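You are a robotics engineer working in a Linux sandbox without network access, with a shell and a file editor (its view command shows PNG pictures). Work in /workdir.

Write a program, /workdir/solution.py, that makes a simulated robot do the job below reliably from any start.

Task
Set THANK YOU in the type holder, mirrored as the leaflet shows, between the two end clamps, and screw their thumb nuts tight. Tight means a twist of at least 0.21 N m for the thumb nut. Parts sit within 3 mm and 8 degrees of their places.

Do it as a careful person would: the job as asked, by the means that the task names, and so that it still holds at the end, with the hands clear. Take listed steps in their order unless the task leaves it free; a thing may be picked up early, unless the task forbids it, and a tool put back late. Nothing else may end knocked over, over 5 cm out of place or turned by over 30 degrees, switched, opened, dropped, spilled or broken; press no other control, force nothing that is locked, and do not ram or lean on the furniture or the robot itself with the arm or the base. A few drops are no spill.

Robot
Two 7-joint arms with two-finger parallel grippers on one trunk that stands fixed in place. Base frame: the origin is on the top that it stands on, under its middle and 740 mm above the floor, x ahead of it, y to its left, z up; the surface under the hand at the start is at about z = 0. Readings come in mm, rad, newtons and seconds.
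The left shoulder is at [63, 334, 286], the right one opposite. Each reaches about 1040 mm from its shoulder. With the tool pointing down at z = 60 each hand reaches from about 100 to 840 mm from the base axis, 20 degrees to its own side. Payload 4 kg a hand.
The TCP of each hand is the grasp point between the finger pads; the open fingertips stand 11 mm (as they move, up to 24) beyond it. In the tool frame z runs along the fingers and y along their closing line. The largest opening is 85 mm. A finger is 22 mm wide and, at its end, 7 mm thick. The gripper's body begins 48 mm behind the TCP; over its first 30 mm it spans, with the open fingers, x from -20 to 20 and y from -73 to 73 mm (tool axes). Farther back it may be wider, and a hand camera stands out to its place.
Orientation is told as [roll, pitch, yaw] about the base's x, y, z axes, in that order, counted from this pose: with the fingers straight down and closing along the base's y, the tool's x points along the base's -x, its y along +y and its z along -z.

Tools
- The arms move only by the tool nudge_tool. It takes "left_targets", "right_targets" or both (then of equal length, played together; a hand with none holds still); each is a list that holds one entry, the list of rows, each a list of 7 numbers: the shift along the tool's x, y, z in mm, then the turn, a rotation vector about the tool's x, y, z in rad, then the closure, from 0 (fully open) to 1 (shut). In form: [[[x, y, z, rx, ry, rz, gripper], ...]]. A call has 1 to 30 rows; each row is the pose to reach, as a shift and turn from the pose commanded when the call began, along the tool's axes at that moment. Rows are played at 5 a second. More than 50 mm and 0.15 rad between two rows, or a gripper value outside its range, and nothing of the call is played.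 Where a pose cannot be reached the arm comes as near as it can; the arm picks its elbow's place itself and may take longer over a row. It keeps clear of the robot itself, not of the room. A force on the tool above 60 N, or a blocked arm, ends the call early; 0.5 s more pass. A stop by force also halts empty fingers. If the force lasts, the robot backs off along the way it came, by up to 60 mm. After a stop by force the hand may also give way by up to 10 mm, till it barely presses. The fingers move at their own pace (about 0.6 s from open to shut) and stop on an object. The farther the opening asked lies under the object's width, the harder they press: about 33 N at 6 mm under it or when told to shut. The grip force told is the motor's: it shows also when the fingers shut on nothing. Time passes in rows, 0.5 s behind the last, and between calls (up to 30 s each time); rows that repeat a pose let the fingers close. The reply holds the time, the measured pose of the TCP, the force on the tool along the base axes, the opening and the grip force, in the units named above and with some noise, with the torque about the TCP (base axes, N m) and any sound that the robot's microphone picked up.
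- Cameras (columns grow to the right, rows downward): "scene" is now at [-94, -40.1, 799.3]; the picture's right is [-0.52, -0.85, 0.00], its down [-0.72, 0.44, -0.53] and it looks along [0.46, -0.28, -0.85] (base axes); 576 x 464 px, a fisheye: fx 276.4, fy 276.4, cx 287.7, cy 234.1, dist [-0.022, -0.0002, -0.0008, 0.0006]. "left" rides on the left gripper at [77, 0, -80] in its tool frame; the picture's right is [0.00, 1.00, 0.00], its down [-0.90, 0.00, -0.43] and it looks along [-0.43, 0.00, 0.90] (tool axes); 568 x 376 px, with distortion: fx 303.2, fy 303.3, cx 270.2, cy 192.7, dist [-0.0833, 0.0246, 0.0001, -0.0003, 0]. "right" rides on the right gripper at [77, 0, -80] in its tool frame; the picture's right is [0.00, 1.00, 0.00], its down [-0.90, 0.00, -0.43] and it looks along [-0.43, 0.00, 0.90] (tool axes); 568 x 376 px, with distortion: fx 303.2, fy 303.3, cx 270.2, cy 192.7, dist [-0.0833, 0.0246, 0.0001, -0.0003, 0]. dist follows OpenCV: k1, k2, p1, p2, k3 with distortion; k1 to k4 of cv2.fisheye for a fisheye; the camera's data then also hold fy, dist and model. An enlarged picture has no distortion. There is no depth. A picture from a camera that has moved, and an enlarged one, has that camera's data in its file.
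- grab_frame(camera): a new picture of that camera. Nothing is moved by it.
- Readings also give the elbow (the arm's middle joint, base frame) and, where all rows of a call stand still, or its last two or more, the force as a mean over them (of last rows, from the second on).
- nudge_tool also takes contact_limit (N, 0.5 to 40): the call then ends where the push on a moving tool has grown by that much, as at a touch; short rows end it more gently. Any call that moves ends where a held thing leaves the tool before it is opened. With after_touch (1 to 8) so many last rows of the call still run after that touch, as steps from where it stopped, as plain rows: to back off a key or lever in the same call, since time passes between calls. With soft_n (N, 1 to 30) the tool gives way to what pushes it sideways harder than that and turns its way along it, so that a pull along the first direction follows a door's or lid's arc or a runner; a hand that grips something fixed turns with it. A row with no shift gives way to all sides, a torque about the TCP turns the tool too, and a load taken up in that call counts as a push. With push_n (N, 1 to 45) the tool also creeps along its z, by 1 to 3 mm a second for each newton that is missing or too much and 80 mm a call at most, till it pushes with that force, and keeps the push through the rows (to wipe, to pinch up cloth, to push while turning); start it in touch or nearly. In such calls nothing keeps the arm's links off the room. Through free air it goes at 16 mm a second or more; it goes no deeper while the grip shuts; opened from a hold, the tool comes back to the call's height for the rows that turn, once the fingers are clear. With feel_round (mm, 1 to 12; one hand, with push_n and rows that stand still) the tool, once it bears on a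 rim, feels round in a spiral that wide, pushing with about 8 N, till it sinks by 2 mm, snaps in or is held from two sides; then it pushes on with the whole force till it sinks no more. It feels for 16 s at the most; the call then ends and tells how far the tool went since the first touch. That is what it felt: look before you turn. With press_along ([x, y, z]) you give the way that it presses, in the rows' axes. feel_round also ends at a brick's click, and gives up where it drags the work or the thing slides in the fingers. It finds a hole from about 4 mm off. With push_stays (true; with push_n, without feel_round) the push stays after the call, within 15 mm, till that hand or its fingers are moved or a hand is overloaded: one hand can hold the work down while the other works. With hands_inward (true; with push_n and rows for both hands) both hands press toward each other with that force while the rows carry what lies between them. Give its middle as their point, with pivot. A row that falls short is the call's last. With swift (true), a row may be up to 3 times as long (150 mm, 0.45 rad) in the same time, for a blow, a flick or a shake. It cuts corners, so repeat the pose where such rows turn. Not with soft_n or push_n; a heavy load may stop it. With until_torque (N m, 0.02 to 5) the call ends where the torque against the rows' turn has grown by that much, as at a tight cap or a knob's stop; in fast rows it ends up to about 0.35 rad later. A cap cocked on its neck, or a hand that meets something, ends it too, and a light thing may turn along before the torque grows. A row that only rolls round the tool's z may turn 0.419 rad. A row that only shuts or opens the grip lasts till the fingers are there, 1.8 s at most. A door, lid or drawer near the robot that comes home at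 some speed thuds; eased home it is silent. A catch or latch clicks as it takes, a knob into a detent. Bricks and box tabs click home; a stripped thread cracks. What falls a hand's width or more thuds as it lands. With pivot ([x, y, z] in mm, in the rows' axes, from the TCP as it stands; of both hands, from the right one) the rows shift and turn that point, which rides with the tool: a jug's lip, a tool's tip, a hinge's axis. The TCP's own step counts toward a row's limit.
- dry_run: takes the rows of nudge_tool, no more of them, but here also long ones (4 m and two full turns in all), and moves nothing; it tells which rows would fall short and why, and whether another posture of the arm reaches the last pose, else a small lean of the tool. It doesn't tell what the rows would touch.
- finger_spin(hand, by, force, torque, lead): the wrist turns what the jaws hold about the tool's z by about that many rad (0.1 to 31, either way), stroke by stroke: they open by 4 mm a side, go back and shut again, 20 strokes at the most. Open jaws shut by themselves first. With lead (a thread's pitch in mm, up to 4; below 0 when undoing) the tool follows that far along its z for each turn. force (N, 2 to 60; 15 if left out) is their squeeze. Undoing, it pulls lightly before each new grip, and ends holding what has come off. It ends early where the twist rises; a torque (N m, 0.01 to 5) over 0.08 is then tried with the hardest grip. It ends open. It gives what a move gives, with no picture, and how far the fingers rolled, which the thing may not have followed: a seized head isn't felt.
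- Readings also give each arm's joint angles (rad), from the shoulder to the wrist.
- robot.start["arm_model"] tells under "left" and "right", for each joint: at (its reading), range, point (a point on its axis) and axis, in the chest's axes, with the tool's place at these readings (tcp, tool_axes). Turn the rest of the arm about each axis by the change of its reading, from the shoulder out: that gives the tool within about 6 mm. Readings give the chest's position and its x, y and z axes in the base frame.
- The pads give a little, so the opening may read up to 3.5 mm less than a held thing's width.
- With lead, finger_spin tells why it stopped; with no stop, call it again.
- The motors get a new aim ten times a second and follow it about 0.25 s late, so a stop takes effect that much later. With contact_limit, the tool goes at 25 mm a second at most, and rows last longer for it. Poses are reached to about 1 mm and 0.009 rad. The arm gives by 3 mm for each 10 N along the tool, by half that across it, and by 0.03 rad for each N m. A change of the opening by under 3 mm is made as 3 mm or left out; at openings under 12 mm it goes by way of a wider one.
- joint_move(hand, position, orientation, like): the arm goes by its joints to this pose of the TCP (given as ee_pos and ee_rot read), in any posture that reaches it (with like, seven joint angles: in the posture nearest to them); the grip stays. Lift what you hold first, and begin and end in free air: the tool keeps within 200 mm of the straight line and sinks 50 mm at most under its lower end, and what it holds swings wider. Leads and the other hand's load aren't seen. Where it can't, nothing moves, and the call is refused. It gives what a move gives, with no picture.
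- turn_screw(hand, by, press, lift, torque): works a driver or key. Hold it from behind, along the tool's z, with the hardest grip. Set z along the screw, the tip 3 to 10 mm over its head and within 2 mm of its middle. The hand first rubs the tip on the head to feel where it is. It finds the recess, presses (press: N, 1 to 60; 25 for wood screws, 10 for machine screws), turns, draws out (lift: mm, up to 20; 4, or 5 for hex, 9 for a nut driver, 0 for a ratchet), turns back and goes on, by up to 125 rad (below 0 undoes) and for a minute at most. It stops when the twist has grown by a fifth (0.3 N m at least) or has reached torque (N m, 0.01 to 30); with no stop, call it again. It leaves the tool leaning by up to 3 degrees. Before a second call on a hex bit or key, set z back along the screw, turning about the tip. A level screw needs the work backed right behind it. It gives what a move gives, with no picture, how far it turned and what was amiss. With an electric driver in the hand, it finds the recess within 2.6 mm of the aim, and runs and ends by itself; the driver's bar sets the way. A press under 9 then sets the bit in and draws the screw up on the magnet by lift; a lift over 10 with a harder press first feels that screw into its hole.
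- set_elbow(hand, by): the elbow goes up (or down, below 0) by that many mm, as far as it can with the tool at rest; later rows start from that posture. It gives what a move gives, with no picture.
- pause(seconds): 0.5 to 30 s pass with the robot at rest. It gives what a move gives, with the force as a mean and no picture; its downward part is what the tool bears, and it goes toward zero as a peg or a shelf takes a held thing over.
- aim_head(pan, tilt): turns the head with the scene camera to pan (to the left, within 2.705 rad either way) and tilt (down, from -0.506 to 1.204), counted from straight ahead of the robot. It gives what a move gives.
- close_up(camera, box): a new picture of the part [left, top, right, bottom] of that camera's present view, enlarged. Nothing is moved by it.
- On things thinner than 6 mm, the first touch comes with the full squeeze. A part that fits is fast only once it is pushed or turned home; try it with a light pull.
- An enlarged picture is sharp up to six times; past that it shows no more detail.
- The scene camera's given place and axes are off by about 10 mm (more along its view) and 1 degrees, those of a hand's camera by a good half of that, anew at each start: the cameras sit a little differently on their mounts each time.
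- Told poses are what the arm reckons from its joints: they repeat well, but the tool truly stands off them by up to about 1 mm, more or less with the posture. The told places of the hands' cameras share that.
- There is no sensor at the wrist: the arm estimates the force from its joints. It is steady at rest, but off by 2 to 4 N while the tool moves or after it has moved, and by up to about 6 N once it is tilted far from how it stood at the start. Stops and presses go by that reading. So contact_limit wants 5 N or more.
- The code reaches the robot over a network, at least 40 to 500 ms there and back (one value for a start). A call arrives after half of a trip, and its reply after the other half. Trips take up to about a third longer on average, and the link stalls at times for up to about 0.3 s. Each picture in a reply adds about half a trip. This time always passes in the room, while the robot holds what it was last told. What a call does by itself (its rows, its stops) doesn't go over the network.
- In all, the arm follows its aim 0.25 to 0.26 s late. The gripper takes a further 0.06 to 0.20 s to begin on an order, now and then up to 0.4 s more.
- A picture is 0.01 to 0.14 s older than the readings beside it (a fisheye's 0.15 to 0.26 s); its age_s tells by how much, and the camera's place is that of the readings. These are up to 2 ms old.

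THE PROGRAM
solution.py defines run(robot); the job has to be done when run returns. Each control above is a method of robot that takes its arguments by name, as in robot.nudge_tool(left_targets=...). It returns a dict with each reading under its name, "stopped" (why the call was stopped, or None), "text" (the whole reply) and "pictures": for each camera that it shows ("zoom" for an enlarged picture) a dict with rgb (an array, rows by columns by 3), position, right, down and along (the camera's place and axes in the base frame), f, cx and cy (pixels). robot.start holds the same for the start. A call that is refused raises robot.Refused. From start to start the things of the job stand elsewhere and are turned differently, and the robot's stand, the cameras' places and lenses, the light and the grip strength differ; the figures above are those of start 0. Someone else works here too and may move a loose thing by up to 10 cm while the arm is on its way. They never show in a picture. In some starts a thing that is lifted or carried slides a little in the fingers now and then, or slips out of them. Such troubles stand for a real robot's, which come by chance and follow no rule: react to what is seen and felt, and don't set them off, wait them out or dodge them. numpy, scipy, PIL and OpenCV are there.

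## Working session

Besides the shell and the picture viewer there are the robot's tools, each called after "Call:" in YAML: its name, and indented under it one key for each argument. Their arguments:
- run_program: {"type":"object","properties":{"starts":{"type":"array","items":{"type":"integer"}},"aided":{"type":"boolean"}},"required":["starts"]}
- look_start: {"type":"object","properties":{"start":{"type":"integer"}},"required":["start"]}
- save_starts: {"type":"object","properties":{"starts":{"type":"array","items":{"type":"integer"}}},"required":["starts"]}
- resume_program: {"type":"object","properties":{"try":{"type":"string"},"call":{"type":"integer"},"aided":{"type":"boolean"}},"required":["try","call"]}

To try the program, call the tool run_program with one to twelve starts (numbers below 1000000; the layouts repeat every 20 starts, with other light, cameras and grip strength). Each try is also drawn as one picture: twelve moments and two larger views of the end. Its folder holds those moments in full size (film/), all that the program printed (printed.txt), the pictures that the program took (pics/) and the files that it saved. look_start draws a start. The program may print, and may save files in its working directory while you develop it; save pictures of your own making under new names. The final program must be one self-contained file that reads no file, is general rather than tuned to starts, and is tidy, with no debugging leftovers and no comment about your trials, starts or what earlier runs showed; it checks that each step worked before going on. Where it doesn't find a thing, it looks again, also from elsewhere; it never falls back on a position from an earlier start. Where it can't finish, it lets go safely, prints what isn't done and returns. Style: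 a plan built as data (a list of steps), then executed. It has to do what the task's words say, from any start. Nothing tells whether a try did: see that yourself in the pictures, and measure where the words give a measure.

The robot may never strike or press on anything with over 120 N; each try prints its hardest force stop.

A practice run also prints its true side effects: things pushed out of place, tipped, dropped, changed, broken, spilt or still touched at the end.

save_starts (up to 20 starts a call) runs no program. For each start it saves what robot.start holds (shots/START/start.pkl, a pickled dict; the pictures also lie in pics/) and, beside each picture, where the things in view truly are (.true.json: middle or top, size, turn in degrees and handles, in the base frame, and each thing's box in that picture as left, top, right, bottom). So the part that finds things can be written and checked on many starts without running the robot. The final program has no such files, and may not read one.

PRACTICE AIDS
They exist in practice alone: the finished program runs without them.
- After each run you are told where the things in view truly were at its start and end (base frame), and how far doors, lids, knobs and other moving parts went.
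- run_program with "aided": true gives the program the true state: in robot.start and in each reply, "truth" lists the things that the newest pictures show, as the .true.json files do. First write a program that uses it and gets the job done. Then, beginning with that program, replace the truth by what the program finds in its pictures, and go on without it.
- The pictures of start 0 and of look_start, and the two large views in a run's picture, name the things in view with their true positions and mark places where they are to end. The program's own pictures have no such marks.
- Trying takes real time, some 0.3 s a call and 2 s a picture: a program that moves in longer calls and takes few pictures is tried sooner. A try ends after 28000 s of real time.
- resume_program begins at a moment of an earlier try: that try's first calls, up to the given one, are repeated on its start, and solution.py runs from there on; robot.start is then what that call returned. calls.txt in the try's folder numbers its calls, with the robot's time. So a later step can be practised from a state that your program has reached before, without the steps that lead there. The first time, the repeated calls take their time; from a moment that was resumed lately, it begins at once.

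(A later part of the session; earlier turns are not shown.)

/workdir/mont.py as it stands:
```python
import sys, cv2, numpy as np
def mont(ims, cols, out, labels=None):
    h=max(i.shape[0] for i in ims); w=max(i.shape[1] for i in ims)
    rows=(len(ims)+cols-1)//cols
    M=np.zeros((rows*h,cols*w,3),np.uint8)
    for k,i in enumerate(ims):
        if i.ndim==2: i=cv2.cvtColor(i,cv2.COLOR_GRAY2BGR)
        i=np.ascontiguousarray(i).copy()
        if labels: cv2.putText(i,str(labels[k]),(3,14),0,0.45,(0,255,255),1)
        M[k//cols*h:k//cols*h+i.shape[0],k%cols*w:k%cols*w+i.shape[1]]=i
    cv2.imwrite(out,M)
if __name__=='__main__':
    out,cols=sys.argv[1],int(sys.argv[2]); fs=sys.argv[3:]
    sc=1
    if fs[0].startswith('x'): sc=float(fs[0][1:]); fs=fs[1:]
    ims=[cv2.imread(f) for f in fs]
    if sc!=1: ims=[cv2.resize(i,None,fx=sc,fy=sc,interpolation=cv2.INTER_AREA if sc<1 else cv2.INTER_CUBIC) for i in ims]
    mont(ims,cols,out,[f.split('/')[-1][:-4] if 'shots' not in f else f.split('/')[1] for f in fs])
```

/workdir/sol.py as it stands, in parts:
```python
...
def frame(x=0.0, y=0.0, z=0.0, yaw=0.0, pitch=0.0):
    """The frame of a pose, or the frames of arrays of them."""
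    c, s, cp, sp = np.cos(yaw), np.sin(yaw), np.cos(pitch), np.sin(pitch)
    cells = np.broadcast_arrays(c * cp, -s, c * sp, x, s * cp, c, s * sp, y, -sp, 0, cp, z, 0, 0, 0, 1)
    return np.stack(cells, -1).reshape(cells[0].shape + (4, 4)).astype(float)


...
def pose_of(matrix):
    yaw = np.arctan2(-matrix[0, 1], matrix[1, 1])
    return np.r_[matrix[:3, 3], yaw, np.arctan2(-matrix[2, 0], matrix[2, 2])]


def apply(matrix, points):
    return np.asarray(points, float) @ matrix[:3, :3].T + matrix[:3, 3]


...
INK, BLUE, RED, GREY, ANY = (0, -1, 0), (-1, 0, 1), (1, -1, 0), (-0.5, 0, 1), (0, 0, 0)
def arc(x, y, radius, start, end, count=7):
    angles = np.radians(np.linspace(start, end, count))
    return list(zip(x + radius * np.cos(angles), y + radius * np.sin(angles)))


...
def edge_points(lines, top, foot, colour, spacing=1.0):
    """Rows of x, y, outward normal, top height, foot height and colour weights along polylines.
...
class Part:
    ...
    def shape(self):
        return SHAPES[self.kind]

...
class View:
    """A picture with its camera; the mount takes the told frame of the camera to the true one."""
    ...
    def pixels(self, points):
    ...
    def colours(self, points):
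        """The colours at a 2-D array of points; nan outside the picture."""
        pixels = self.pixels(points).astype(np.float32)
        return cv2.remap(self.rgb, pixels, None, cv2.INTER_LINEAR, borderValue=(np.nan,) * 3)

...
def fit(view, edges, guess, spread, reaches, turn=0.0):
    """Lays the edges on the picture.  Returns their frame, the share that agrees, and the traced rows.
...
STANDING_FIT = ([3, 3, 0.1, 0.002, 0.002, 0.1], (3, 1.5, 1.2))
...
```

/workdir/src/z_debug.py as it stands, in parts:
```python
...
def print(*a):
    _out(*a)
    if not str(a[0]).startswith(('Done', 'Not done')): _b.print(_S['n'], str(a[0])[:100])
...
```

```bash
cd /workdir && cat > pv.py <<'E'
"""pv.py COLS RUN:n,n,n RUN:n ... -> tmp/m.png"""
import sys,pickle; sys.path.insert(0,'/workdir')
import numpy as np, cv2
from mont import mont
ims=[];lab=[]
for a in sys.argv[2:]:
    run,ns=a.split(':'); P=pickle.load(open(f'/workdir/runs/{run}/pics.pkl','rb')); P=P[0] if isinstance(P,tuple) else P
    for n in ns.split(','):
        p=min(P,key=lambda p:abs(p[0]-int(n))); im=p[1]['rgb'][...,::-1]
        if im.shape[1]>600: im=cv2.resize(im,None,fx=568/im.shape[1],fy=568/im.shape[1],interpolation=cv2.INTER_AREA)
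        ims.append(im[:376]); lab.append(f'{run} {p[0]}')
mont(ims,int(sys.argv[1]),'/workdir/tmp/m.png',lab)
E
python pv.py 3 018_start13:350,407,332,362,384,410 018_start4:174,175 018_start14:108 018_start7:115,146 018_start17:208
```

```text
(no output)
```

View /workdir/tmp/m.png

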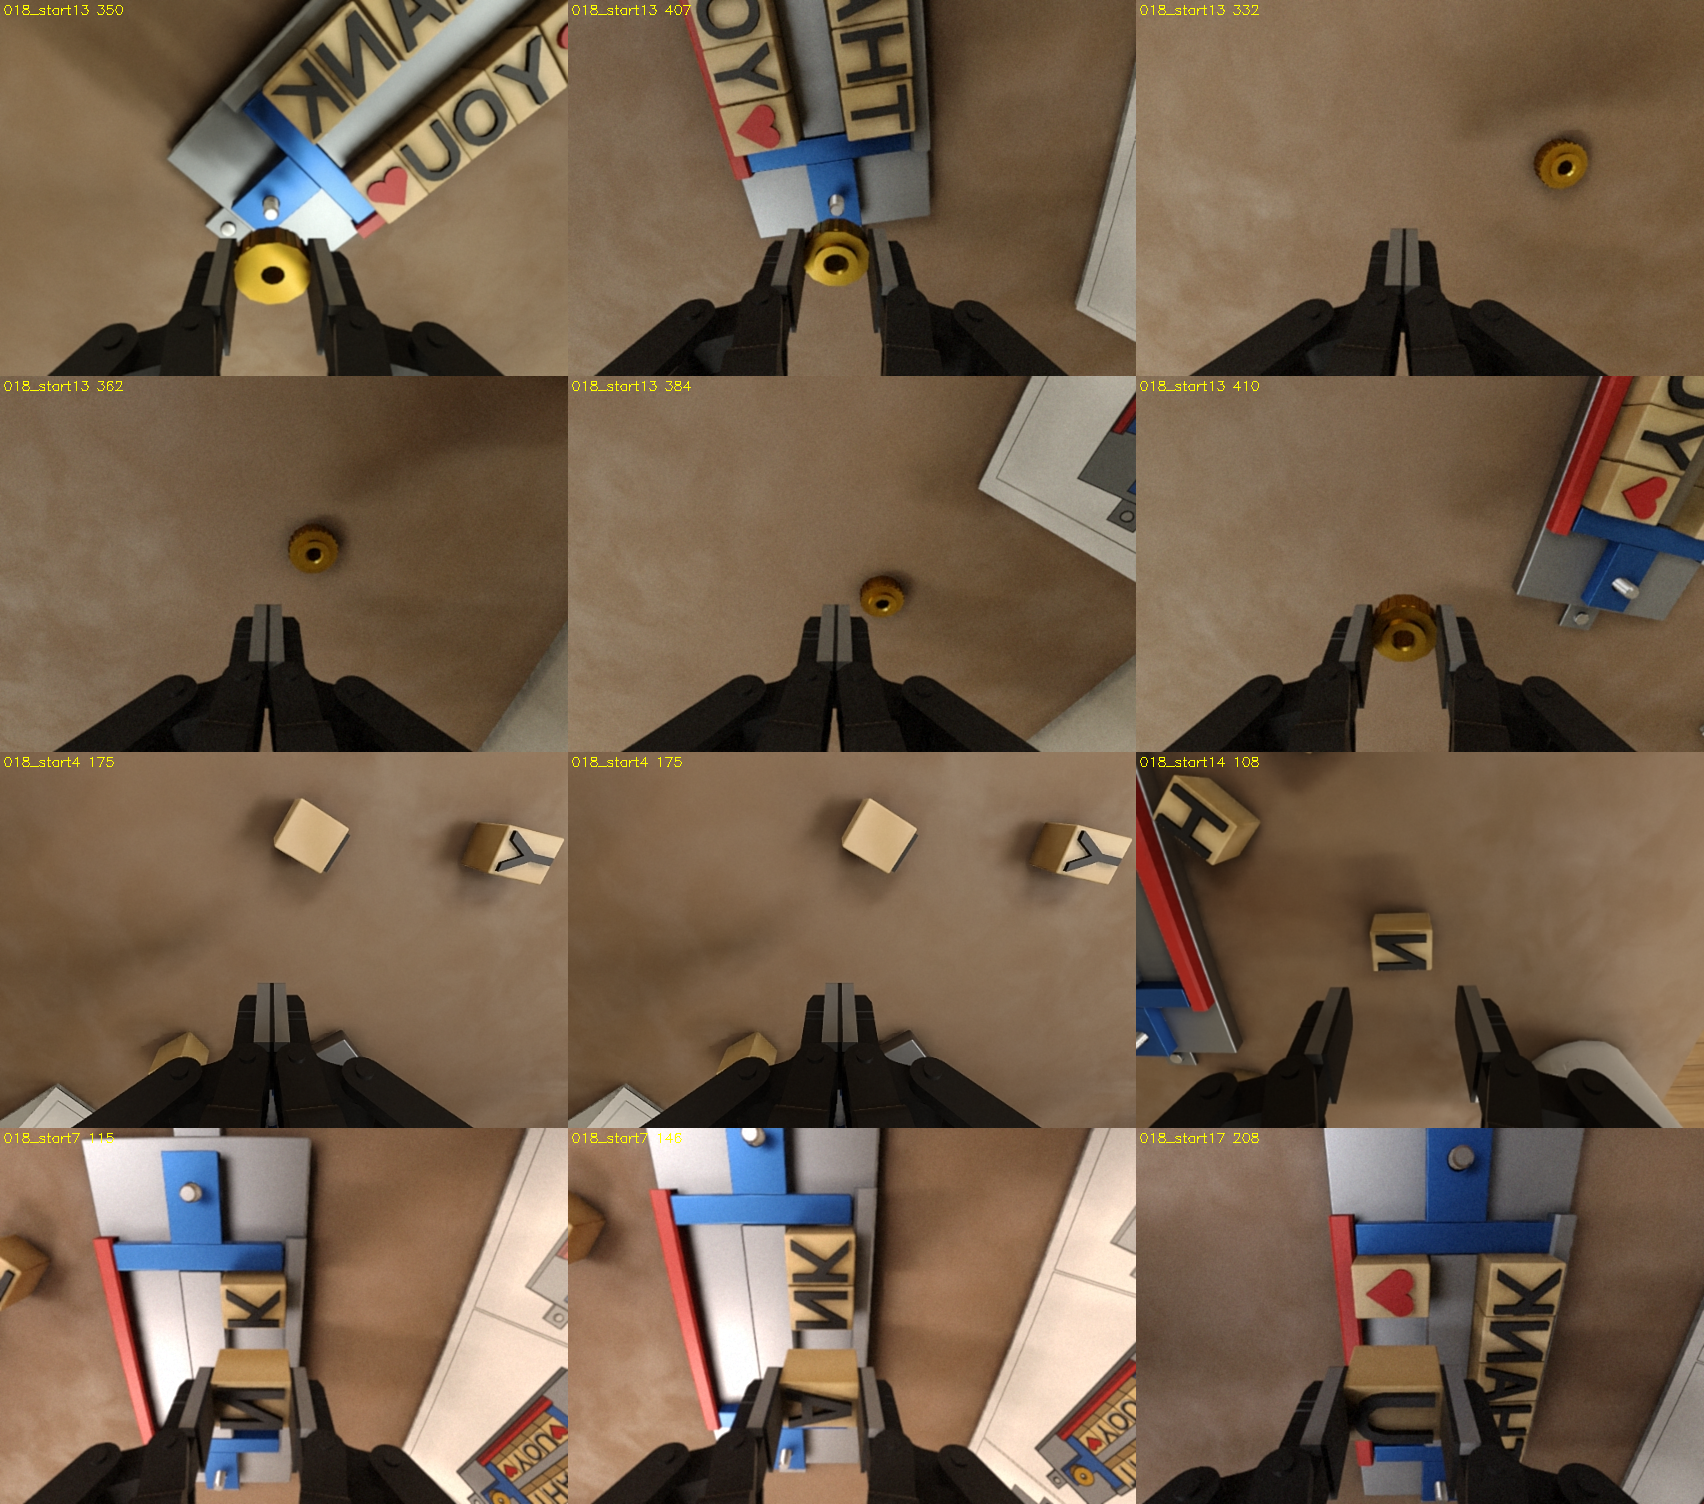

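```bash
cd /workdir && export OMP_NUM_THREADS=1
cat > tmp/data.py <<'E'
import sys,pickle,glob; sys.path.insert(0,'/workdir')
from sol import *
import sol
np.set_printoptions(suppress=True,linewidth=200,precision=2)
def kind(t):
    n=t['name'].split(); return n[1].upper() if n[0]=='letter' else 'heart' if n[0]=='heart' else n[-1]
def load(run):
    P,C=pickle.load(open(f'/workdir/runs/{run}/pics.pkl','rb'))
    for n,p,cam,truth in P:
        if C[cam][1] is None: continue
        things=truth['things'] if isinstance(truth,dict) and 'things' in truth else truth
        yield n,cam,View(p,C[cam][0]),C[cam][1],things
if __name__=='__main__':
    for n,cam,v,H,T in load('018_start4'):
        if n in (3,175,176): print(n,cam,v.rgb.shape,T)
E
python tmp/data.py | cut -c1-1500
```

```text
3 scene (576, 576, 3) [{'name': 'letter t block', 'centre': [515.0, -546.0, 14.0], 'size': [24.0, 32.0, 28.0], 'yaw': -102.0, 'tilt': 0, 'foot_top_z': [0.0, 29.0]}, {'name': 'letter h block', 'centre': [512.0, -189.0, 14.0], 'size': [24.0, 32.0, 28.0], 'yaw': -141.0, 'tilt': 0, 'foot_top_z': [0.0, 29.0]}, {'name': 'letter a block', 'centre': [601.0, -404.0, 14.0], 'size': [24.0, 32.0, 28.0], 'yaw': -20.0, 'tilt': 0, 'foot_top_z': [0.0, 29.0]}, {'name': 'letter n block', 'centre': [483.0, -396.0, 14.0], 'size': [24.0, 32.0, 28.0], 'yaw': -82.0, 'tilt': 0, 'foot_top_z': [0.0, 29.0]}, {'name': 'letter k block', 'centre': [304.0, -385.0, 14.0], 'size': [24.0, 32.0, 28.0], 'yaw': -59.0, 'tilt': 0, 'foot_top_z': [0.0, 29.0]}, {'name': 'heart block', 'centre': [224.0, -123.0, 14.0], 'size': [24.0, 32.0, 28.0], 'yaw': 58.0, 'tilt': 0, 'foot_top_z': [0.0, 29.0]}, {'name': 'letter y block', 'centre': [402.0, -499.0, 14.0], 'size': [24.0, 32.0, 28.0], 'yaw': -91.0, 'tilt': 0, 'foot_top_z': [0.0, 29.0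]}, {'name': 'letter o block', 'centre': [345.0, -71.0, 14.0], 'size': [24.0, 32.0, 28.0], 'yaw': -13.0, 'tilt': 0, 'foot_top_z': [0.0, 29.0]}, {'name': 'letter u block', 'centre': [569.0, -318.0, 14.0], 'size': [24.0, 32.0, 28.0], 'yaw': 134.0, 'tilt': 0, 'foot_top_z': [0.0, 29.0]}, {'name': 'heart block', 'centre': [152.0, -139.0, 14.0], 'size': [24.0, 32.0, 28.0], 'yaw': 171.0, 'tilt': 0, 'foot_top_z': [0.0, 29.0]}, {'name': 'end clamp', 'centre': [210.0, 7.0, 5.0], 'size': [57.0, 88.0, 1
175 right (376, 568, 3) [{'name': 'letter t block', 'centre': [511.0, -488.0, 16.0], 'size': [24.0, 32.0, 28.0], 'yaw': -110.0, 'tilt': 90, 'foot_top_z': [0.0, 32.0]}, {'name': 'letter h block', 'centre': [443.0, -227.0, 26.0], 'size': [24.0, 32.0, 28.0], 'yaw': 135.0, 'tilt': 0, 'foot_top_z': [12.0, 41.0]}, {'name': 'letter a block', 'centre': [426.0, -210.0, 26.0], 'size': [24.0, 32.0, 28.0], 'yaw': -45.0, 'tilt': 0, 'foot_top_z': [12.0, 41.0]}, {'name': 'letter n block', 'centre': [408.0, -192.0, 26.0], 'size': [24.0, 32.0, 28.0], 'yaw': -44.0, 'tilt': 0, 'foot_top_z': [12.0, 41.0]}, {'name': 'letter k block', 'centre': [391.0, -175.0, 26.0], 'size': [24.0, 32.0, 28.0], 'yaw': -44.0, 'tilt': 0, 'foot_top_z': [12.0, 41.0]}, {'name': 'heart block', 'centre': [224.0, -123.0, 14.0], 'size': [24.0, 32.0, 28.0], 'yaw': 58.0, 'tilt': 0, 'foot_top_z': [0.0, 29.0]}, {'name': 'letter y block', 'centre': [402.0, -499.0, 14.0], 'size': [24.0, 32.0, 28.0], 'yaw': -91.0, 'tilt': 0, 'foot_top_z': [0.0, 29.0]}, {'name': 'letter o block', 'centre': [345.0, -71.0, 14.0], 'size': [24.0, 32.0, 28.0], 'yaw': -13.0, 'tilt': 0, 'foot_top_z': [0.0, 29.0]}, {'name': 'letter u block', 'centre': [569.0, -318.0, 14.0], 'size': [24.0, 32.0, 28.0], 'yaw': 134.0, 'tilt': 0, 'foot_top_z': [0.0, 29.0]}, {'name':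 'heart block', 'centre': [152.0, -139.0, 14.0], 'size': [24.0, 32.0, 28.0], 'yaw': 171.0, 'tilt': 0, 'foot_top_z': [0.0, 29.0]}, {'name': 'end clamp', 'centre': [343.0, -167.0, 17.0], 'size': [57.
176 scene (464, 576, 3) [{'name': 'letter t block', 'centre': [511.0, -488.0, 16.0], 'size': [24.0, 32.0, 28.0], 'yaw': -110.0, 'tilt': 90, 'foot_top_z': [0.0, 32.0]}, {'name': 'letter h block', 'centre': [443.0, -227.0, 26.0], 'size': [24.0, 32.0, 28.0], 'yaw': 135.0, 'tilt': 0, 'foot_top_z': [12.0, 41.0]}, {'name': 'letter a block', 'centre': [426.0, -210.0, 26.0], 'size': [24.0, 32.0, 28.0], 'yaw': -45.0, 'tilt': 0, 'foot_top_z': [12.0, 41.0]}, {'name': 'letter n block', 'centre': [408.0, -192.0, 26.0], 'size': [24.0, 32.0, 28.0], 'yaw': -44.0, 'tilt': 0, 'foot_top_z': [12.0, 41.0]}, {'name': 'letter k block', 'centre': [391.0, -175.0, 26.0], 'size': [24.0, 32.0, 28.0], 'yaw': -44.0, 'tilt': 0, 'foot_top_z': [12.0, 41.0]}, {'name': 'heart block', 'centre': [224.0, -123.0, 14.0], 'size': [24.0, 32.0, 28.0], 'yaw': 58.0, 'tilt': 0, 'foot_top_z': [0.0, 29.0]}, {'name': 'letter y block', 'centre': [402.0, -499.0, 14.0], 'size': [24.0, 32.0, 28.0], 'yaw': -91.0, 'tilt': 0, 'foot_top_z': [0.0, 29.0]}, {'name': 'letter o block', 'centre': [345.0, -71.0, 14.0], 'size': [24.0, 32.0, 28.0], 'yaw': -13.0, 'tilt': 0, 'foot_top_z': [0.0, 29.0]}, {'name': 'letter u block', 'centre': [569.0, -318.0, 14.0], 'size': [24.0, 32.0, 28.0], 'yaw': 134.0, 'tilt': 0, 'foot_top_z': [0.0, 29.0]}, {'name': 'heart block', 'centre': [152.0, -139.0, 14.0], 'size': [24.0, 32.0, 28.0], 'yaw': 171.0, 'tilt': 0, 'foot_top_z': [0.0, 29.0]}, {'name': 'end clamp', 'centre': [343.0, -167.0, 17.0], 'size': [57.
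```

```bash
cd /workdir && export OMP_NUM_THREADS=1; cat > tmp/col.py <<'E'
import sys; sys.path.insert(0,'/workdir/tmp')
from data import *
import matplotlib; matplotlib.use('Agg'); import matplotlib.pyplot as plt
E
python -c "import matplotlib" 2>&1; cat > tmp/ev.py <<'E'
import sys; sys.path.insert(0,'/workdir/tmp')
from data import *
from mont import mont
def feat(rgb,table):
    l=np.log(rgb+10); t=np.log(table+10)
    a,b=l[...,0]-l[...,1],l[...,1]-l[...,2]; ta,tb=t[0]-t[1],t[1]-t[2]
    return a,b,ta,tb
ims=[];lab=[]
for run,ns in (('018_start4',(175,)),('018_start7',(115,60,)),('018_start13',(362,410)),('018_start17',(208,60)),('018_start16',(201,)),('018_start11',(100,))):
    L=[x for x in load(run) if x[1]!='scene']
    for n0 in ns:
        n,cam,v,H,T=min(L,key=lambda x:abs(x[0]-n0))
        rgb=cv2.GaussianBlur(v.rgb,(0,0),1)
        r,g,b=rgb[...,0],rgb[...,1],rgb[...,2]
        hue=np.degrees(np.arctan2(np.sqrt(3)*(g-b),2*r-g-b))
        ims.append(v.rgb[...,::-1].astype(np.uint8)); lab.append(f'{run} {n}')
        ims.append(cv2.applyColorMap(np.clip((hue-10)*255/45,0,255).astype(np.uint8),cv2.COLORMAP_TURBO)); lab.append(f'hue {np.median(hue):.0f}')
ims=[cv2.resize(i,None,fx=.55,fy=.55,interpolation=cv2.INTER_AREA) for i in ims]
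mont(ims,6,'/workdir/tmp/m.png',lab)
E
python tmp/ev.py
```

```text
Traceback (most recent call last):
  File "<string>", line 1, in <module>
    import matplotlib
ModuleNotFoundError: No module named 'matplotlib'
```

View /workdir/tmp/m.png

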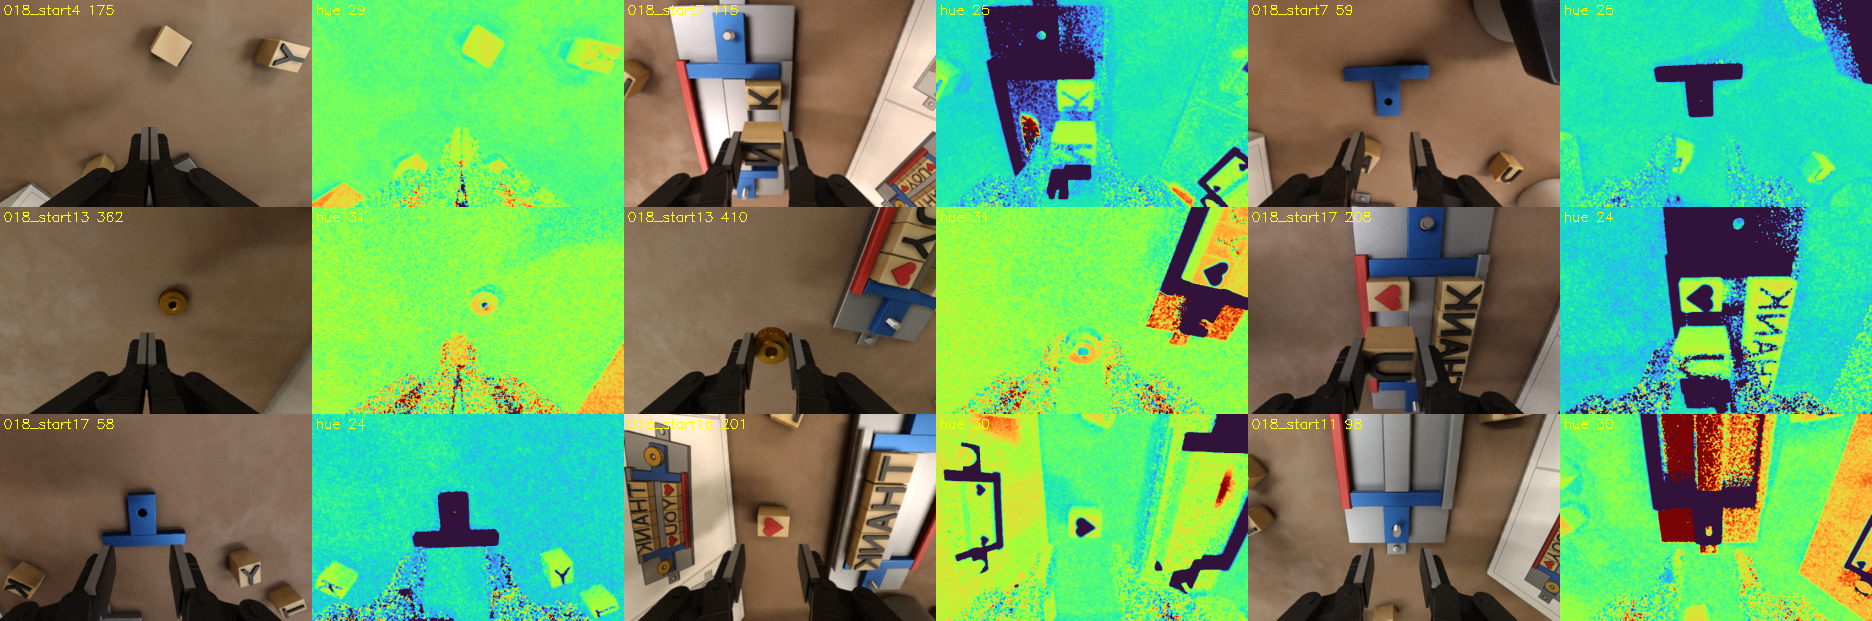

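```bash
cd /workdir && export OMP_NUM_THREADS=1; cat > tmp/col.py <<'E'
import sys; sys.path.insert(0,'/workdir/tmp')
from data import *
from mont import mont
g=np.random.default_rng(0); out={}
for s in (4,6,7,9,10,11,12,13,14,16,17,18):
    S={k:[] for k in ('top','side','table','near','grey','ink')}
    for n,cam,v,H,T in load(f'018_start{s}'):
        if cam=='scene' or not T: continue
        v.rgb=cv2.GaussianBlur(v.rgb,(0,0),1); v.rgb[225:]=np.nan
        th=[t for t in T if t['name']!='leaflet']; C=np.array([t['centre'] for t in th])
        P=apply(H,np.c_[g.uniform(-450,450,3000),g.uniform(-330,90,3000),np.zeros(3000)])
        loc=apply(inv(H),P); d=norm(P[:,None,:2]-C[:,:2],axis=-1).min(1)
        ok=(d>75)&((abs(loc[:,0])>170)|(abs(loc[:,1])>90))&(norm(P-v.eye,axis=1)<400)&(np.min([norm(P[:,:2]-c,axis=1) for c in ([0,0],[63,334],[63,-334])],0)>150)
        c=v.colours(P[ok][None])[0] if ok.any() else np.zeros((0,3)); c=c[np.isfinite(c[:,0])]
        if len(c)<10: continue
        tab=np.median(c,0); add=lambda k,c: S[k].extend(np.c_[c,np.tile(tab,(len(c),1))][np.isfinite(c[:,0])])
        add('table',c[:30])
        add('grey',v.colours(apply(H,[[(x,y,12) for x in (-115,115) for y in (-40,-25,25,40)]]))[0])
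        for t in th:
            if 'block' in t['name'] and t['centre'][2]==14 and not t['tilt'] and norm(np.array(t['centre'])-v.eye)<330:
                F=frame(*t['centre'][:2],0,np.radians(t['yaw'])); e=apply(inv(F),v.eye)
                if kind(t)=='T': add('top',v.colours(apply(F,[[(x,y,26.3) for x in (-7,7) for y in (-9,-3,2)]]))[0]); add('ink',v.colours(apply(F,[[(0,y,28.6) for y in (-5,0,5,10)]]))[0])
                for ax,h in ((0,12),(1,16)):
                    for sg in (1,-1):
                        if sg*e[ax]-h>.35*norm(e):
                            p=np.zeros((4,3)); p[:,ax]=sg*h; p[:,1-ax]=(-5,5,-5,5); p[:,2]=(7,7,19,19); add('side',v.colours(apply(F,p)[None])[0])
                            p[:,ax]=sg*(h+np.array([5,5,10,10])); p[:,2]=0; add('near',v.colours(apply(F,p)[None])[0])
    out[s]={k:np.array(x) for k,x in S.items()}
pickle.dump(out,open('/workdir/tmp/cols.pkl','wb'))
E
python tmp/col.py; cat > tmp/col2.py <<'E'
import sys; sys.path.insert(0,'/workdir/tmp')
from data import *
from mont import mont
out=pickle.load(open('/workdir/tmp/cols.pkl','rb')); ims=[]
for s,S in out.items():
    im=np.full((330,440,3),255,np.uint8)
    for k,col in (('table',(0,0,0)),('near',(255,0,0)),('grey',(160,160,160)),('ink',(255,0,255)),('side',(0,160,0)),('top',(0,0,255))):
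        X=S[k]
        if not len(X): continue
        l=np.log(X[:,:3]+4)-np.log(X[:,3:]+4)
        for a,b in zip(l[:,0]-l[:,1],l[:,1]-l[:,2]): cv2.circle(im,(int(150+b*300),int(150-a*400)),1,col,-1)
    ims.append(im)
mont(ims,4,'/workdir/tmp/m.png',list(out))
E
python tmp/col2.py
```

```text
(no output)
```

View /workdir/tmp/m.png

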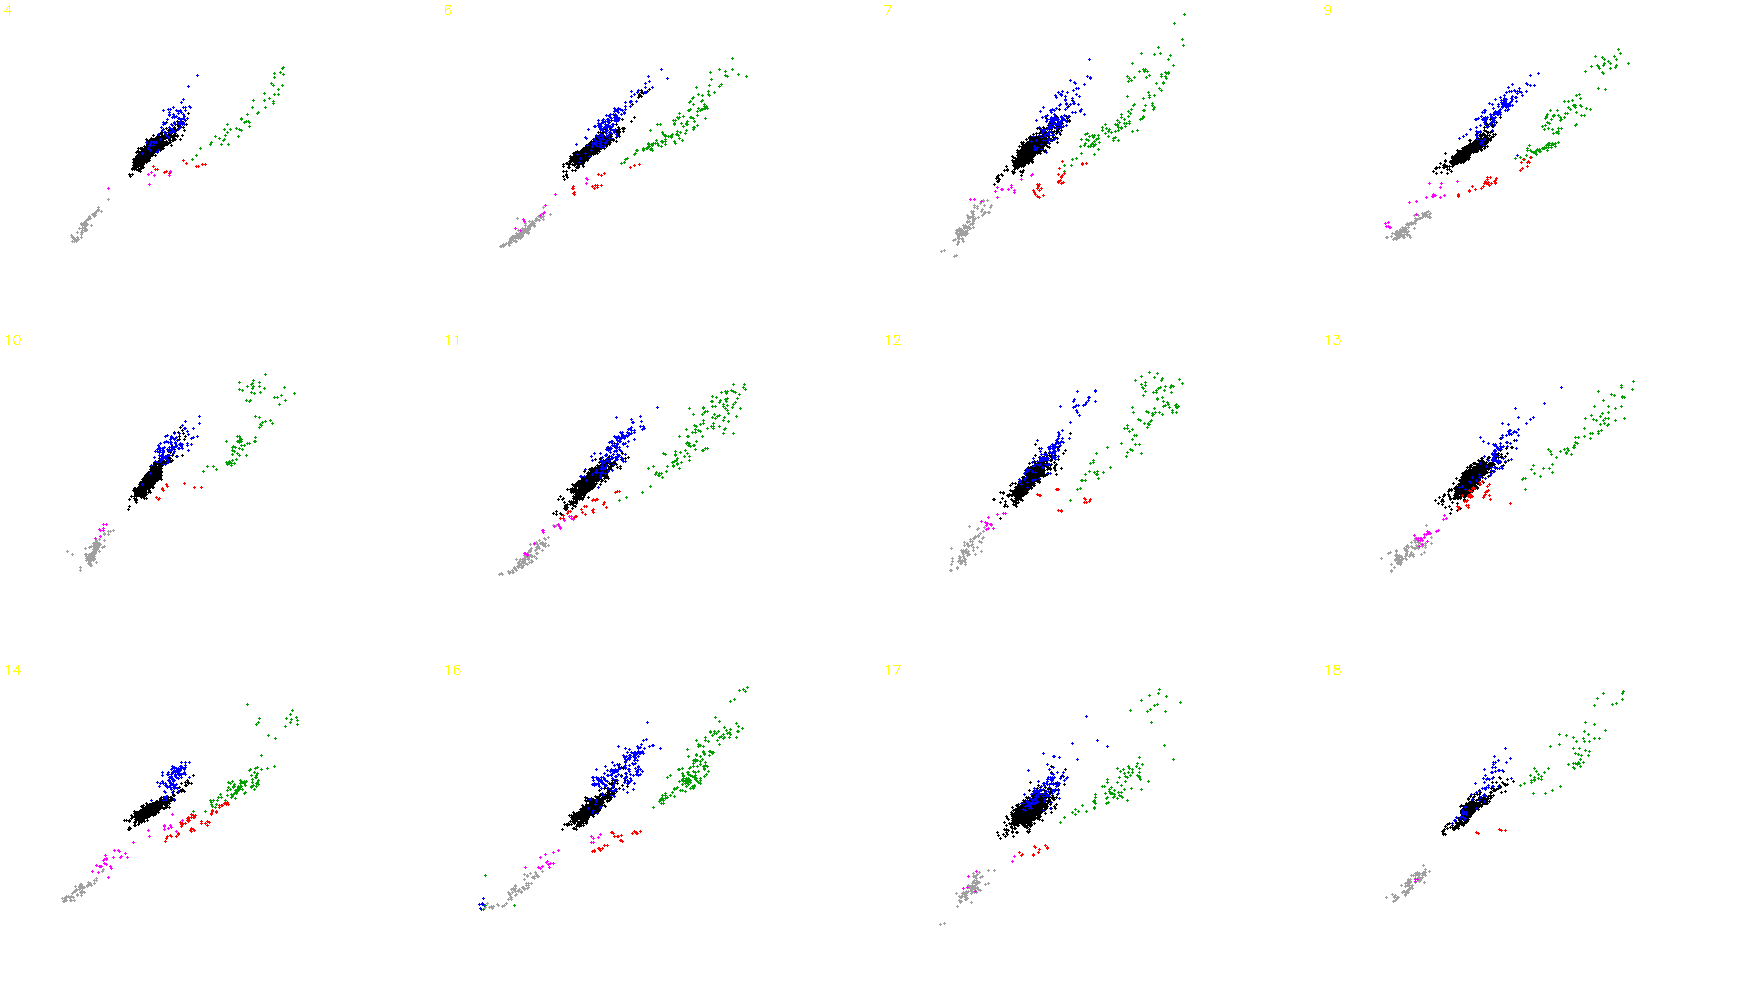

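```bash
cd /workdir && export OMP_NUM_THREADS=1; cat > tmp/col3.py <<'E'
import sys; sys.path.insert(0,'/workdir/tmp')
from data import *
from scipy.optimize import minimize
out=pickle.load(open('/workdir/tmp/cols.pkl','rb'))
def F(k,s=None):
    X=np.vstack([S[k] for q,S in out.items() if len(S[k]) and s in (None,q)]); l=np.log(X[:,:3]+8)-np.log(X[:,3:]+8); return np.c_[l[:,0]-l[:,1],l[:,1]-l[:,2],l[:,1],np.ones(len(l))]
def lr(pos,neg):
    f=lambda w: sum(np.logaddexp(0,-F_@w).clip(0,8).mean() for F_ in pos)+sum(np.logaddexp(0,F_@w).clip(0,8).mean() for F_ in neg)+1e-4*w@w
    return minimize(f,np.array([-10,10,0,0.])).x
w=lr([F('top'),F('side')],[F('table'),F('near')]); print(w)
for k in ('top','side','table','near','grey','ink'): print(k,np.percentile(F(k)@w,[1,5,25,50,75,95,99]),np.percentile(F(k)[:,1],[1,5,50,95,99]),np.percentile(F(k)[:,2],[1,50,99]))
w=lr([F('top'),F('side')],[F('table'),F('near'),F('grey'),F('ink')]); print(w)
for k in ('top','side','table','near','grey','ink'): print(k,np.percentile(F(k)@w,[1,5,25,50,75,95,99]))
for s in out: print(s,[np.percentile(F(k,s)@w,p).round(1) for k,p in (('top',10),('side',10),('table',99),('near',90),('grey',95))])
E
python tmp/col3.py
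```

```text
[ 0.32 39.3  10.03 -2.75]
top [0.77 1.49 2.67 3.66 5.24 8.01 8.66] [-0.07 -0.04  0.06  0.2   0.24] [0.11 0.39 0.79]
side [-2.11  0.75  4.43  5.91  7.24  9.04  9.85] [0.12 0.18 0.3  0.42 0.45] [-1.08 -0.35  0.19]
table [-4.35 -3.74 -3.14 -2.77 -2.41 -1.8  -1.21] [-0.06 -0.04 -0.    0.05  0.09] [-0.29  0.    0.19]
near [-11.77  -9.75  -6.9   -5.21  -3.88  -2.    -0.58] [-0.03 -0.01  0.07  0.14  0.16] [-1.28 -0.48 -0.02]
grey [-13.77 -11.96 -10.26  -9.23  -7.77  -5.93  -4.4 ] [-0.29 -0.26 -0.2  -0.15 -0.13] [-0.33  0.18  0.69]
ink [-21.3  -20.17 -17.09 -13.64  -9.99  -6.25  -3.81] [-0.26 -0.21 -0.14  0.03  0.06] [-1.22 -0.56  0.38]
[ 0.75 39.52 10.12 -2.77]
top [0.75 1.49 2.65 3.65 5.26 8.05 8.7 ]
side [-2.12  0.78  4.5   5.97  7.3   9.13  9.96]
table [-4.38 -3.77 -3.16 -2.8  -2.43 -1.81 -1.22]
near [-11.84  -9.81  -6.93  -5.23  -3.9   -2.01  -0.57]
grey [-13.94 -12.12 -10.4   -9.37  -7.89  -6.03  -4.49]
ink [-21.53 -20.38 -17.28 -13.8  -10.12  -6.34  -3.87]
4 [np.float64(1.8), np.float64(3.6), np.float64(-1.4), np.float64(-2.8), np.float64(-6.4)]
6 [np.float64(1.7), np.float64(3.3), np.float64(-1.5), np.float64(-2.7), np.float64(-6.1)]
7 [np.float64(2.4), np.float64(3.7), np.float64(-1.1), np.float64(-1.8), np.float64(-5.3)]
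9 [np.float64(2.6), np.float64(2.3), np.float64(-1.6), np.float64(-4.1), np.float64(-6.9)]
10 [np.float64(2.9), np.float64(0.2), np.float64(-1.7), np.float64(-4.3), np.float64(-4.0)]
11 [np.float64(0.9), np.float64(4.3), np.float64(-1.1), np.float64(-3.0), np.float64(-6.3)]
12 [np.float64(1.7), np.float64(3.2), np.float64(-0.9), np.float64(-2.6), np.float64(-5.9)]
13 [np.float64(0.9), np.float64(4.2), np.float64(-1.2), np.float64(-2.7), np.float64(-7.0)]
14 [np.float64(4.1), np.float64(3.8), np.float64(-1.4), np.float64(-3.2), np.float64(-7.2)]
16 [np.float64(2.8), np.float64(3.9), np.float64(-1.1), np.float64(-1.7), np.float64(-7.6)]
17 [np.float64(2.1), np.float64(3.8), np.float64(-0.8), np.float64(-2.9), np.float64(-5.6)]
18 [np.float64(2.7), np.float64(-2.0), np.float64(-1.5), np.float64(-4.4), np.float64(-7.2)]
```

```bash
cd /workdir && export OMP_NUM_THREADS=1; cat > tmp/v4.py <<'E'
import sys; sys.path.insert(0,'/workdir/tmp')
from data import *
from mont import mont
ims=[];lab=[]
def circ(im,v,F,r,z,col,sc,o):
    p=(v.pixels(apply(F,[(x,y,z) for x,y in arc(0,0,r,0,360,37)]))+.5)*sc-.5-o*sc
    for q in p: cv2.circle(im,tuple(np.round(q*16).astype(int)),14,col,-1,cv2.LINE_AA,4)
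for n,cam,v,H,T in load('018_start13'):
    if n in (327,332,357,362,377,399):
        t=min((t for t in T if kind(t)=='nut'),key=lambda t:norm(np.array(t['centre'])-v.eye)); print(n,t)
        F=frame(*t['centre'][:2],0); c=v.pixels(np.array(t['centre'])); o=np.round(c-40).astype(int); sc=7
        im=cv2.resize(np.clip(v.rgb[o[1]:o[1]+80,o[0]:o[0]+80,::-1]*1.5,0,255).astype(np.uint8),None,fx=sc,fy=sc,interpolation=cv2.INTER_CUBIC)
        ims.append(im); lab.append(n)
        if n>327:
            # fit outer at z=h, boss radius rb
            for h in (8,9,10):
              for rb in (7,8,9):
                E=np.vstack([edge_points([arc(0,0,14.3,0,360,37)],h,np.nan,ANY,3),edge_points([arc(0,0,rb,0,360,25)],14,14,ANY,3),edge_points([arc(0,0,4.3,360,0,37)],14,14,ANY,3)])
                p,sh,tr=fit(v,E,F,*STANDING_FIT); print('  ',h,rb,round(sh,2),pose_of(p)[:2])
mont(ims,3,'/workdir/tmp/m.png',lab)
E
python tmp/v4.py | head -44; grep -A1 -B3 "does not sit" runs/018_start7/log.txt runs/018_start17/log.txt | cut -c1-200
```

```text
327 {'name': 'thumb nut', 'centre': [736.0, -471.0, 7.0], 'size': [28.0, 28.0, 14.0], 'yaw': 38.0, 'tilt': 0, 'foot_top_z': [0.0, 14.0]}
332 {'name': 'thumb nut', 'centre': [792.0, -392.0, 7.0], 'size': [28.0, 28.0, 14.0], 'yaw': -114.0, 'tilt': 180, 'foot_top_z': [0.0, 14.0]}
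   8 7 0.65 [ 792.02 -391.29]
   8 8 0.72 [ 792.07 -391.25]
   8 9 0.69 [ 792.27 -391.21]
   9 7 0.59 [ 792.   -391.32]
   9 8 0.82 [ 792.21 -391.23]
   9 9 0.77 [ 792.29 -391.2 ]
   10 7 0.64 [ 792.09 -391.29]
   10 8 0.85 [ 792.26 -391.16]
   10 9 0.79 [ 792.36 -391.14]
357 {'name': 'thumb nut', 'centre': [792.0, -392.0, 7.0], 'size': [28.0, 28.0, 14.0], 'yaw': -114.0, 'tilt': 180, 'foot_top_z': [0.0, 14.0]}
   8 7 0.68 [ 791.79 -390.57]
   8 8 0.72 [ 792.   -390.65]
   8 9 0.65 [ 791.94 -390.77]
   9 7 0.62 [ 791.85 -390.55]
   9 8 0.73 [ 791.99 -390.7 ]
   9 9 0.7 [ 791.99 -390.79]
   10 7 0.68 [ 791.95 -390.62]
   10 8 0.85 [ 792.03 -390.7 ]
   10 9 0.78 [ 792.01 -390.83]
362 {'name': 'thumb nut', 'centre': [802.0, -364.0, 7.0], 'size': [28.0, 28.0, 14.0], 'yaw': -101.0, 'tilt': 180, 'foot_top_z': [0.0, 14.0]}
   8 7 0.61 [ 802.09 -362.45]
   8 8 0.63 [ 802.11 -362.44]
   8 9 0.69 [ 802.23 -362.69]
   9 7 0.65 [ 802.21 -362.62]
   9 8 0.68 [ 802.3  -362.63]
   9 9 0.64 [ 802.3  -362.74]
   10 7 0.7 [ 802.26 -362.56]
   10 8 0.75 [ 802.3  -362.58]
   10 9 0.78 [ 802.34 -362.71]
377 {'name': 'thumb nut', 'centre': [802.0, -364.0, 7.0], 'size': [28.0, 28.0, 14.0], 'yaw': -101.0, 'tilt': 180, 'foot_top_z': [0.0, 14.0]}
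   8 7 0.57 [ 802.04 -362.14]
   8 8 0.73 [ 802.13 -362.21]
   8 9 0.67 [ 802.25 -362.26]
   9 7 0.62 [ 802.1  -362.17]
   9 8 0.71 [ 802.25 -362.26]
   9 9 0.67 [ 802.3  -362.27]
   10 7 0.69 [ 802.13 -362.17]
   10 8 0.82 [ 802.35 -362.26]
   10 9 0.73 [ 802.4  -362.34]
399 {'name': 'thumb nut', 'centre': [736.0, -356.0, 7.0], 'size': [28.0, 28.0, 14.0], 'yaw': -105.0, 'tilt': 180, 'foot_top_z': [0.0, 14.0]}
   8 7 0.64 [ 735.89 -354.78]
   8 8 0.75 [ 735.93 -354.85]
runs/018_start7/log.txt-[113 t226 r518] nudge l 12  [443.1, 226.8, 91.4] [0.0, 0.001, -2.356] F [-0.5, 1.0, 1.5] w 31.9 q [ 0.8   0.61  0.77  2.   -0.61  0.78 -0.45] 5.6 
runs/018_start7/log.txt-[114 t228 r520] set_e l 0 {'by': 300} [443.6, 227.1, 91.6] [0.002, 0.0, -2.358] F [-1.3, 0.7, 0.9] w 31.9 q [ 0.62  0.55  0.51  1.99 -0.41  0.7  -0.65] 2.7 ['left hand out of r
runs/018_start7/log.txt-[115 t228 r522] fit share 0.09 n 118 d [-2.92 -2.92 -3.43 -0.15 -1.69  0.03] at [443.65 222.91  51.37   0.78] cpu 0.1
runs/018_start7/log.txt:Setback: the N does not sit in the fingers as it should.
runs/018_start7/log.txt-[117 t231 r527] nudge l 6  [440.4, 449.2, 92.1] [-0.002, -0.002, -2.155] F [-0.4, -0.4, 1.0] w 31.9 q [ 0.07  0.56  0.53  1.99 -0.42  0.71 -0.27] 3.4 
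--
runs/018_start7/log.txt-[143 t276 r581] nudge l 2  [237.3, 59.8, 91.9] [0.003, 0.0, 1.969] F [-0.9, 1.4, 0.3] w 31.9 q [ 0.95  0.4  -0.04  2.21  0.02  0.53  0.17] 2.3 
runs/018_start7/log.txt-[145 t281 r585] nudge l 14  [427.3, 210.5, 91.6] [0.0, -0.005, -2.356] F [-0.8, 0.6, 1.2] w 31.9 q [ 0.66  0.53  0.48  2.03 -0.39  0.68 -0.71] 3.6 
runs/018_start7/log.txt-[146 t281 r586] fit share 0.07 n 89 d [ 2.4   0.3  -0.67  0.11 -4.75  0.09] at [425.68 208.46  54.14  -2.35] cpu 0.0
runs/018_start7/log.txt:Setback: the A does not sit in the fingers as it should.
runs/018_start7/log.txt-[148 t284 r590] nudge l 6  [440.7, 449.1, 92.8] [0.0, -0.002, -2.154] F [0.3, 1.1, 0.0] w 31.9 q [ 0.07  0.56  0.53  1.99 -0.42  0.71 -0.27] 2.3 
--
runs/018_start17/log.txt-[205 t316 r682] nudge l 8  [236.8, 161.1, 135.7] [0.003, -0.005, 2.733] F [1.3, -1.2, -0.8] w 42.0 q [ 1.34  0.17  0.68  2.39 -0.18  0.63 -0.11] 2.1 
runs/018_start17/log.txt-[207 t320 r687] nudge r 18  [299.8, -161.8, 91.4] [0.002, 0.0, -0.79] F [0.6, -0.6, -2.4] w 32.0 q [-0.01  0.5  -0.82  2.29  0.67  0.61  1.04] 4.8 
runs/018_start17/log.txt-[208 t320 r688] fit share 0.16 n 104 d [ 3.05  1.86 -4.02 -0.03  3.46 -0.58] at [ 303.32 -162.6    50.57   -0.8 ] cpu 0.1
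runs/018_start17/log.txt:Setback: the U does not sit in the fingers as it should.
runs/018_start17/log.txt-[210 t322 r691] nudge r 5  [328.2, -336.1, 91.9] [0.005, 0.003, -0.59] F [0.1, -0.1, -0.8] w 32.0 q [-0.75  0.51 -0.94  2.35  0.75  0.61  1.77] 2.1 
```

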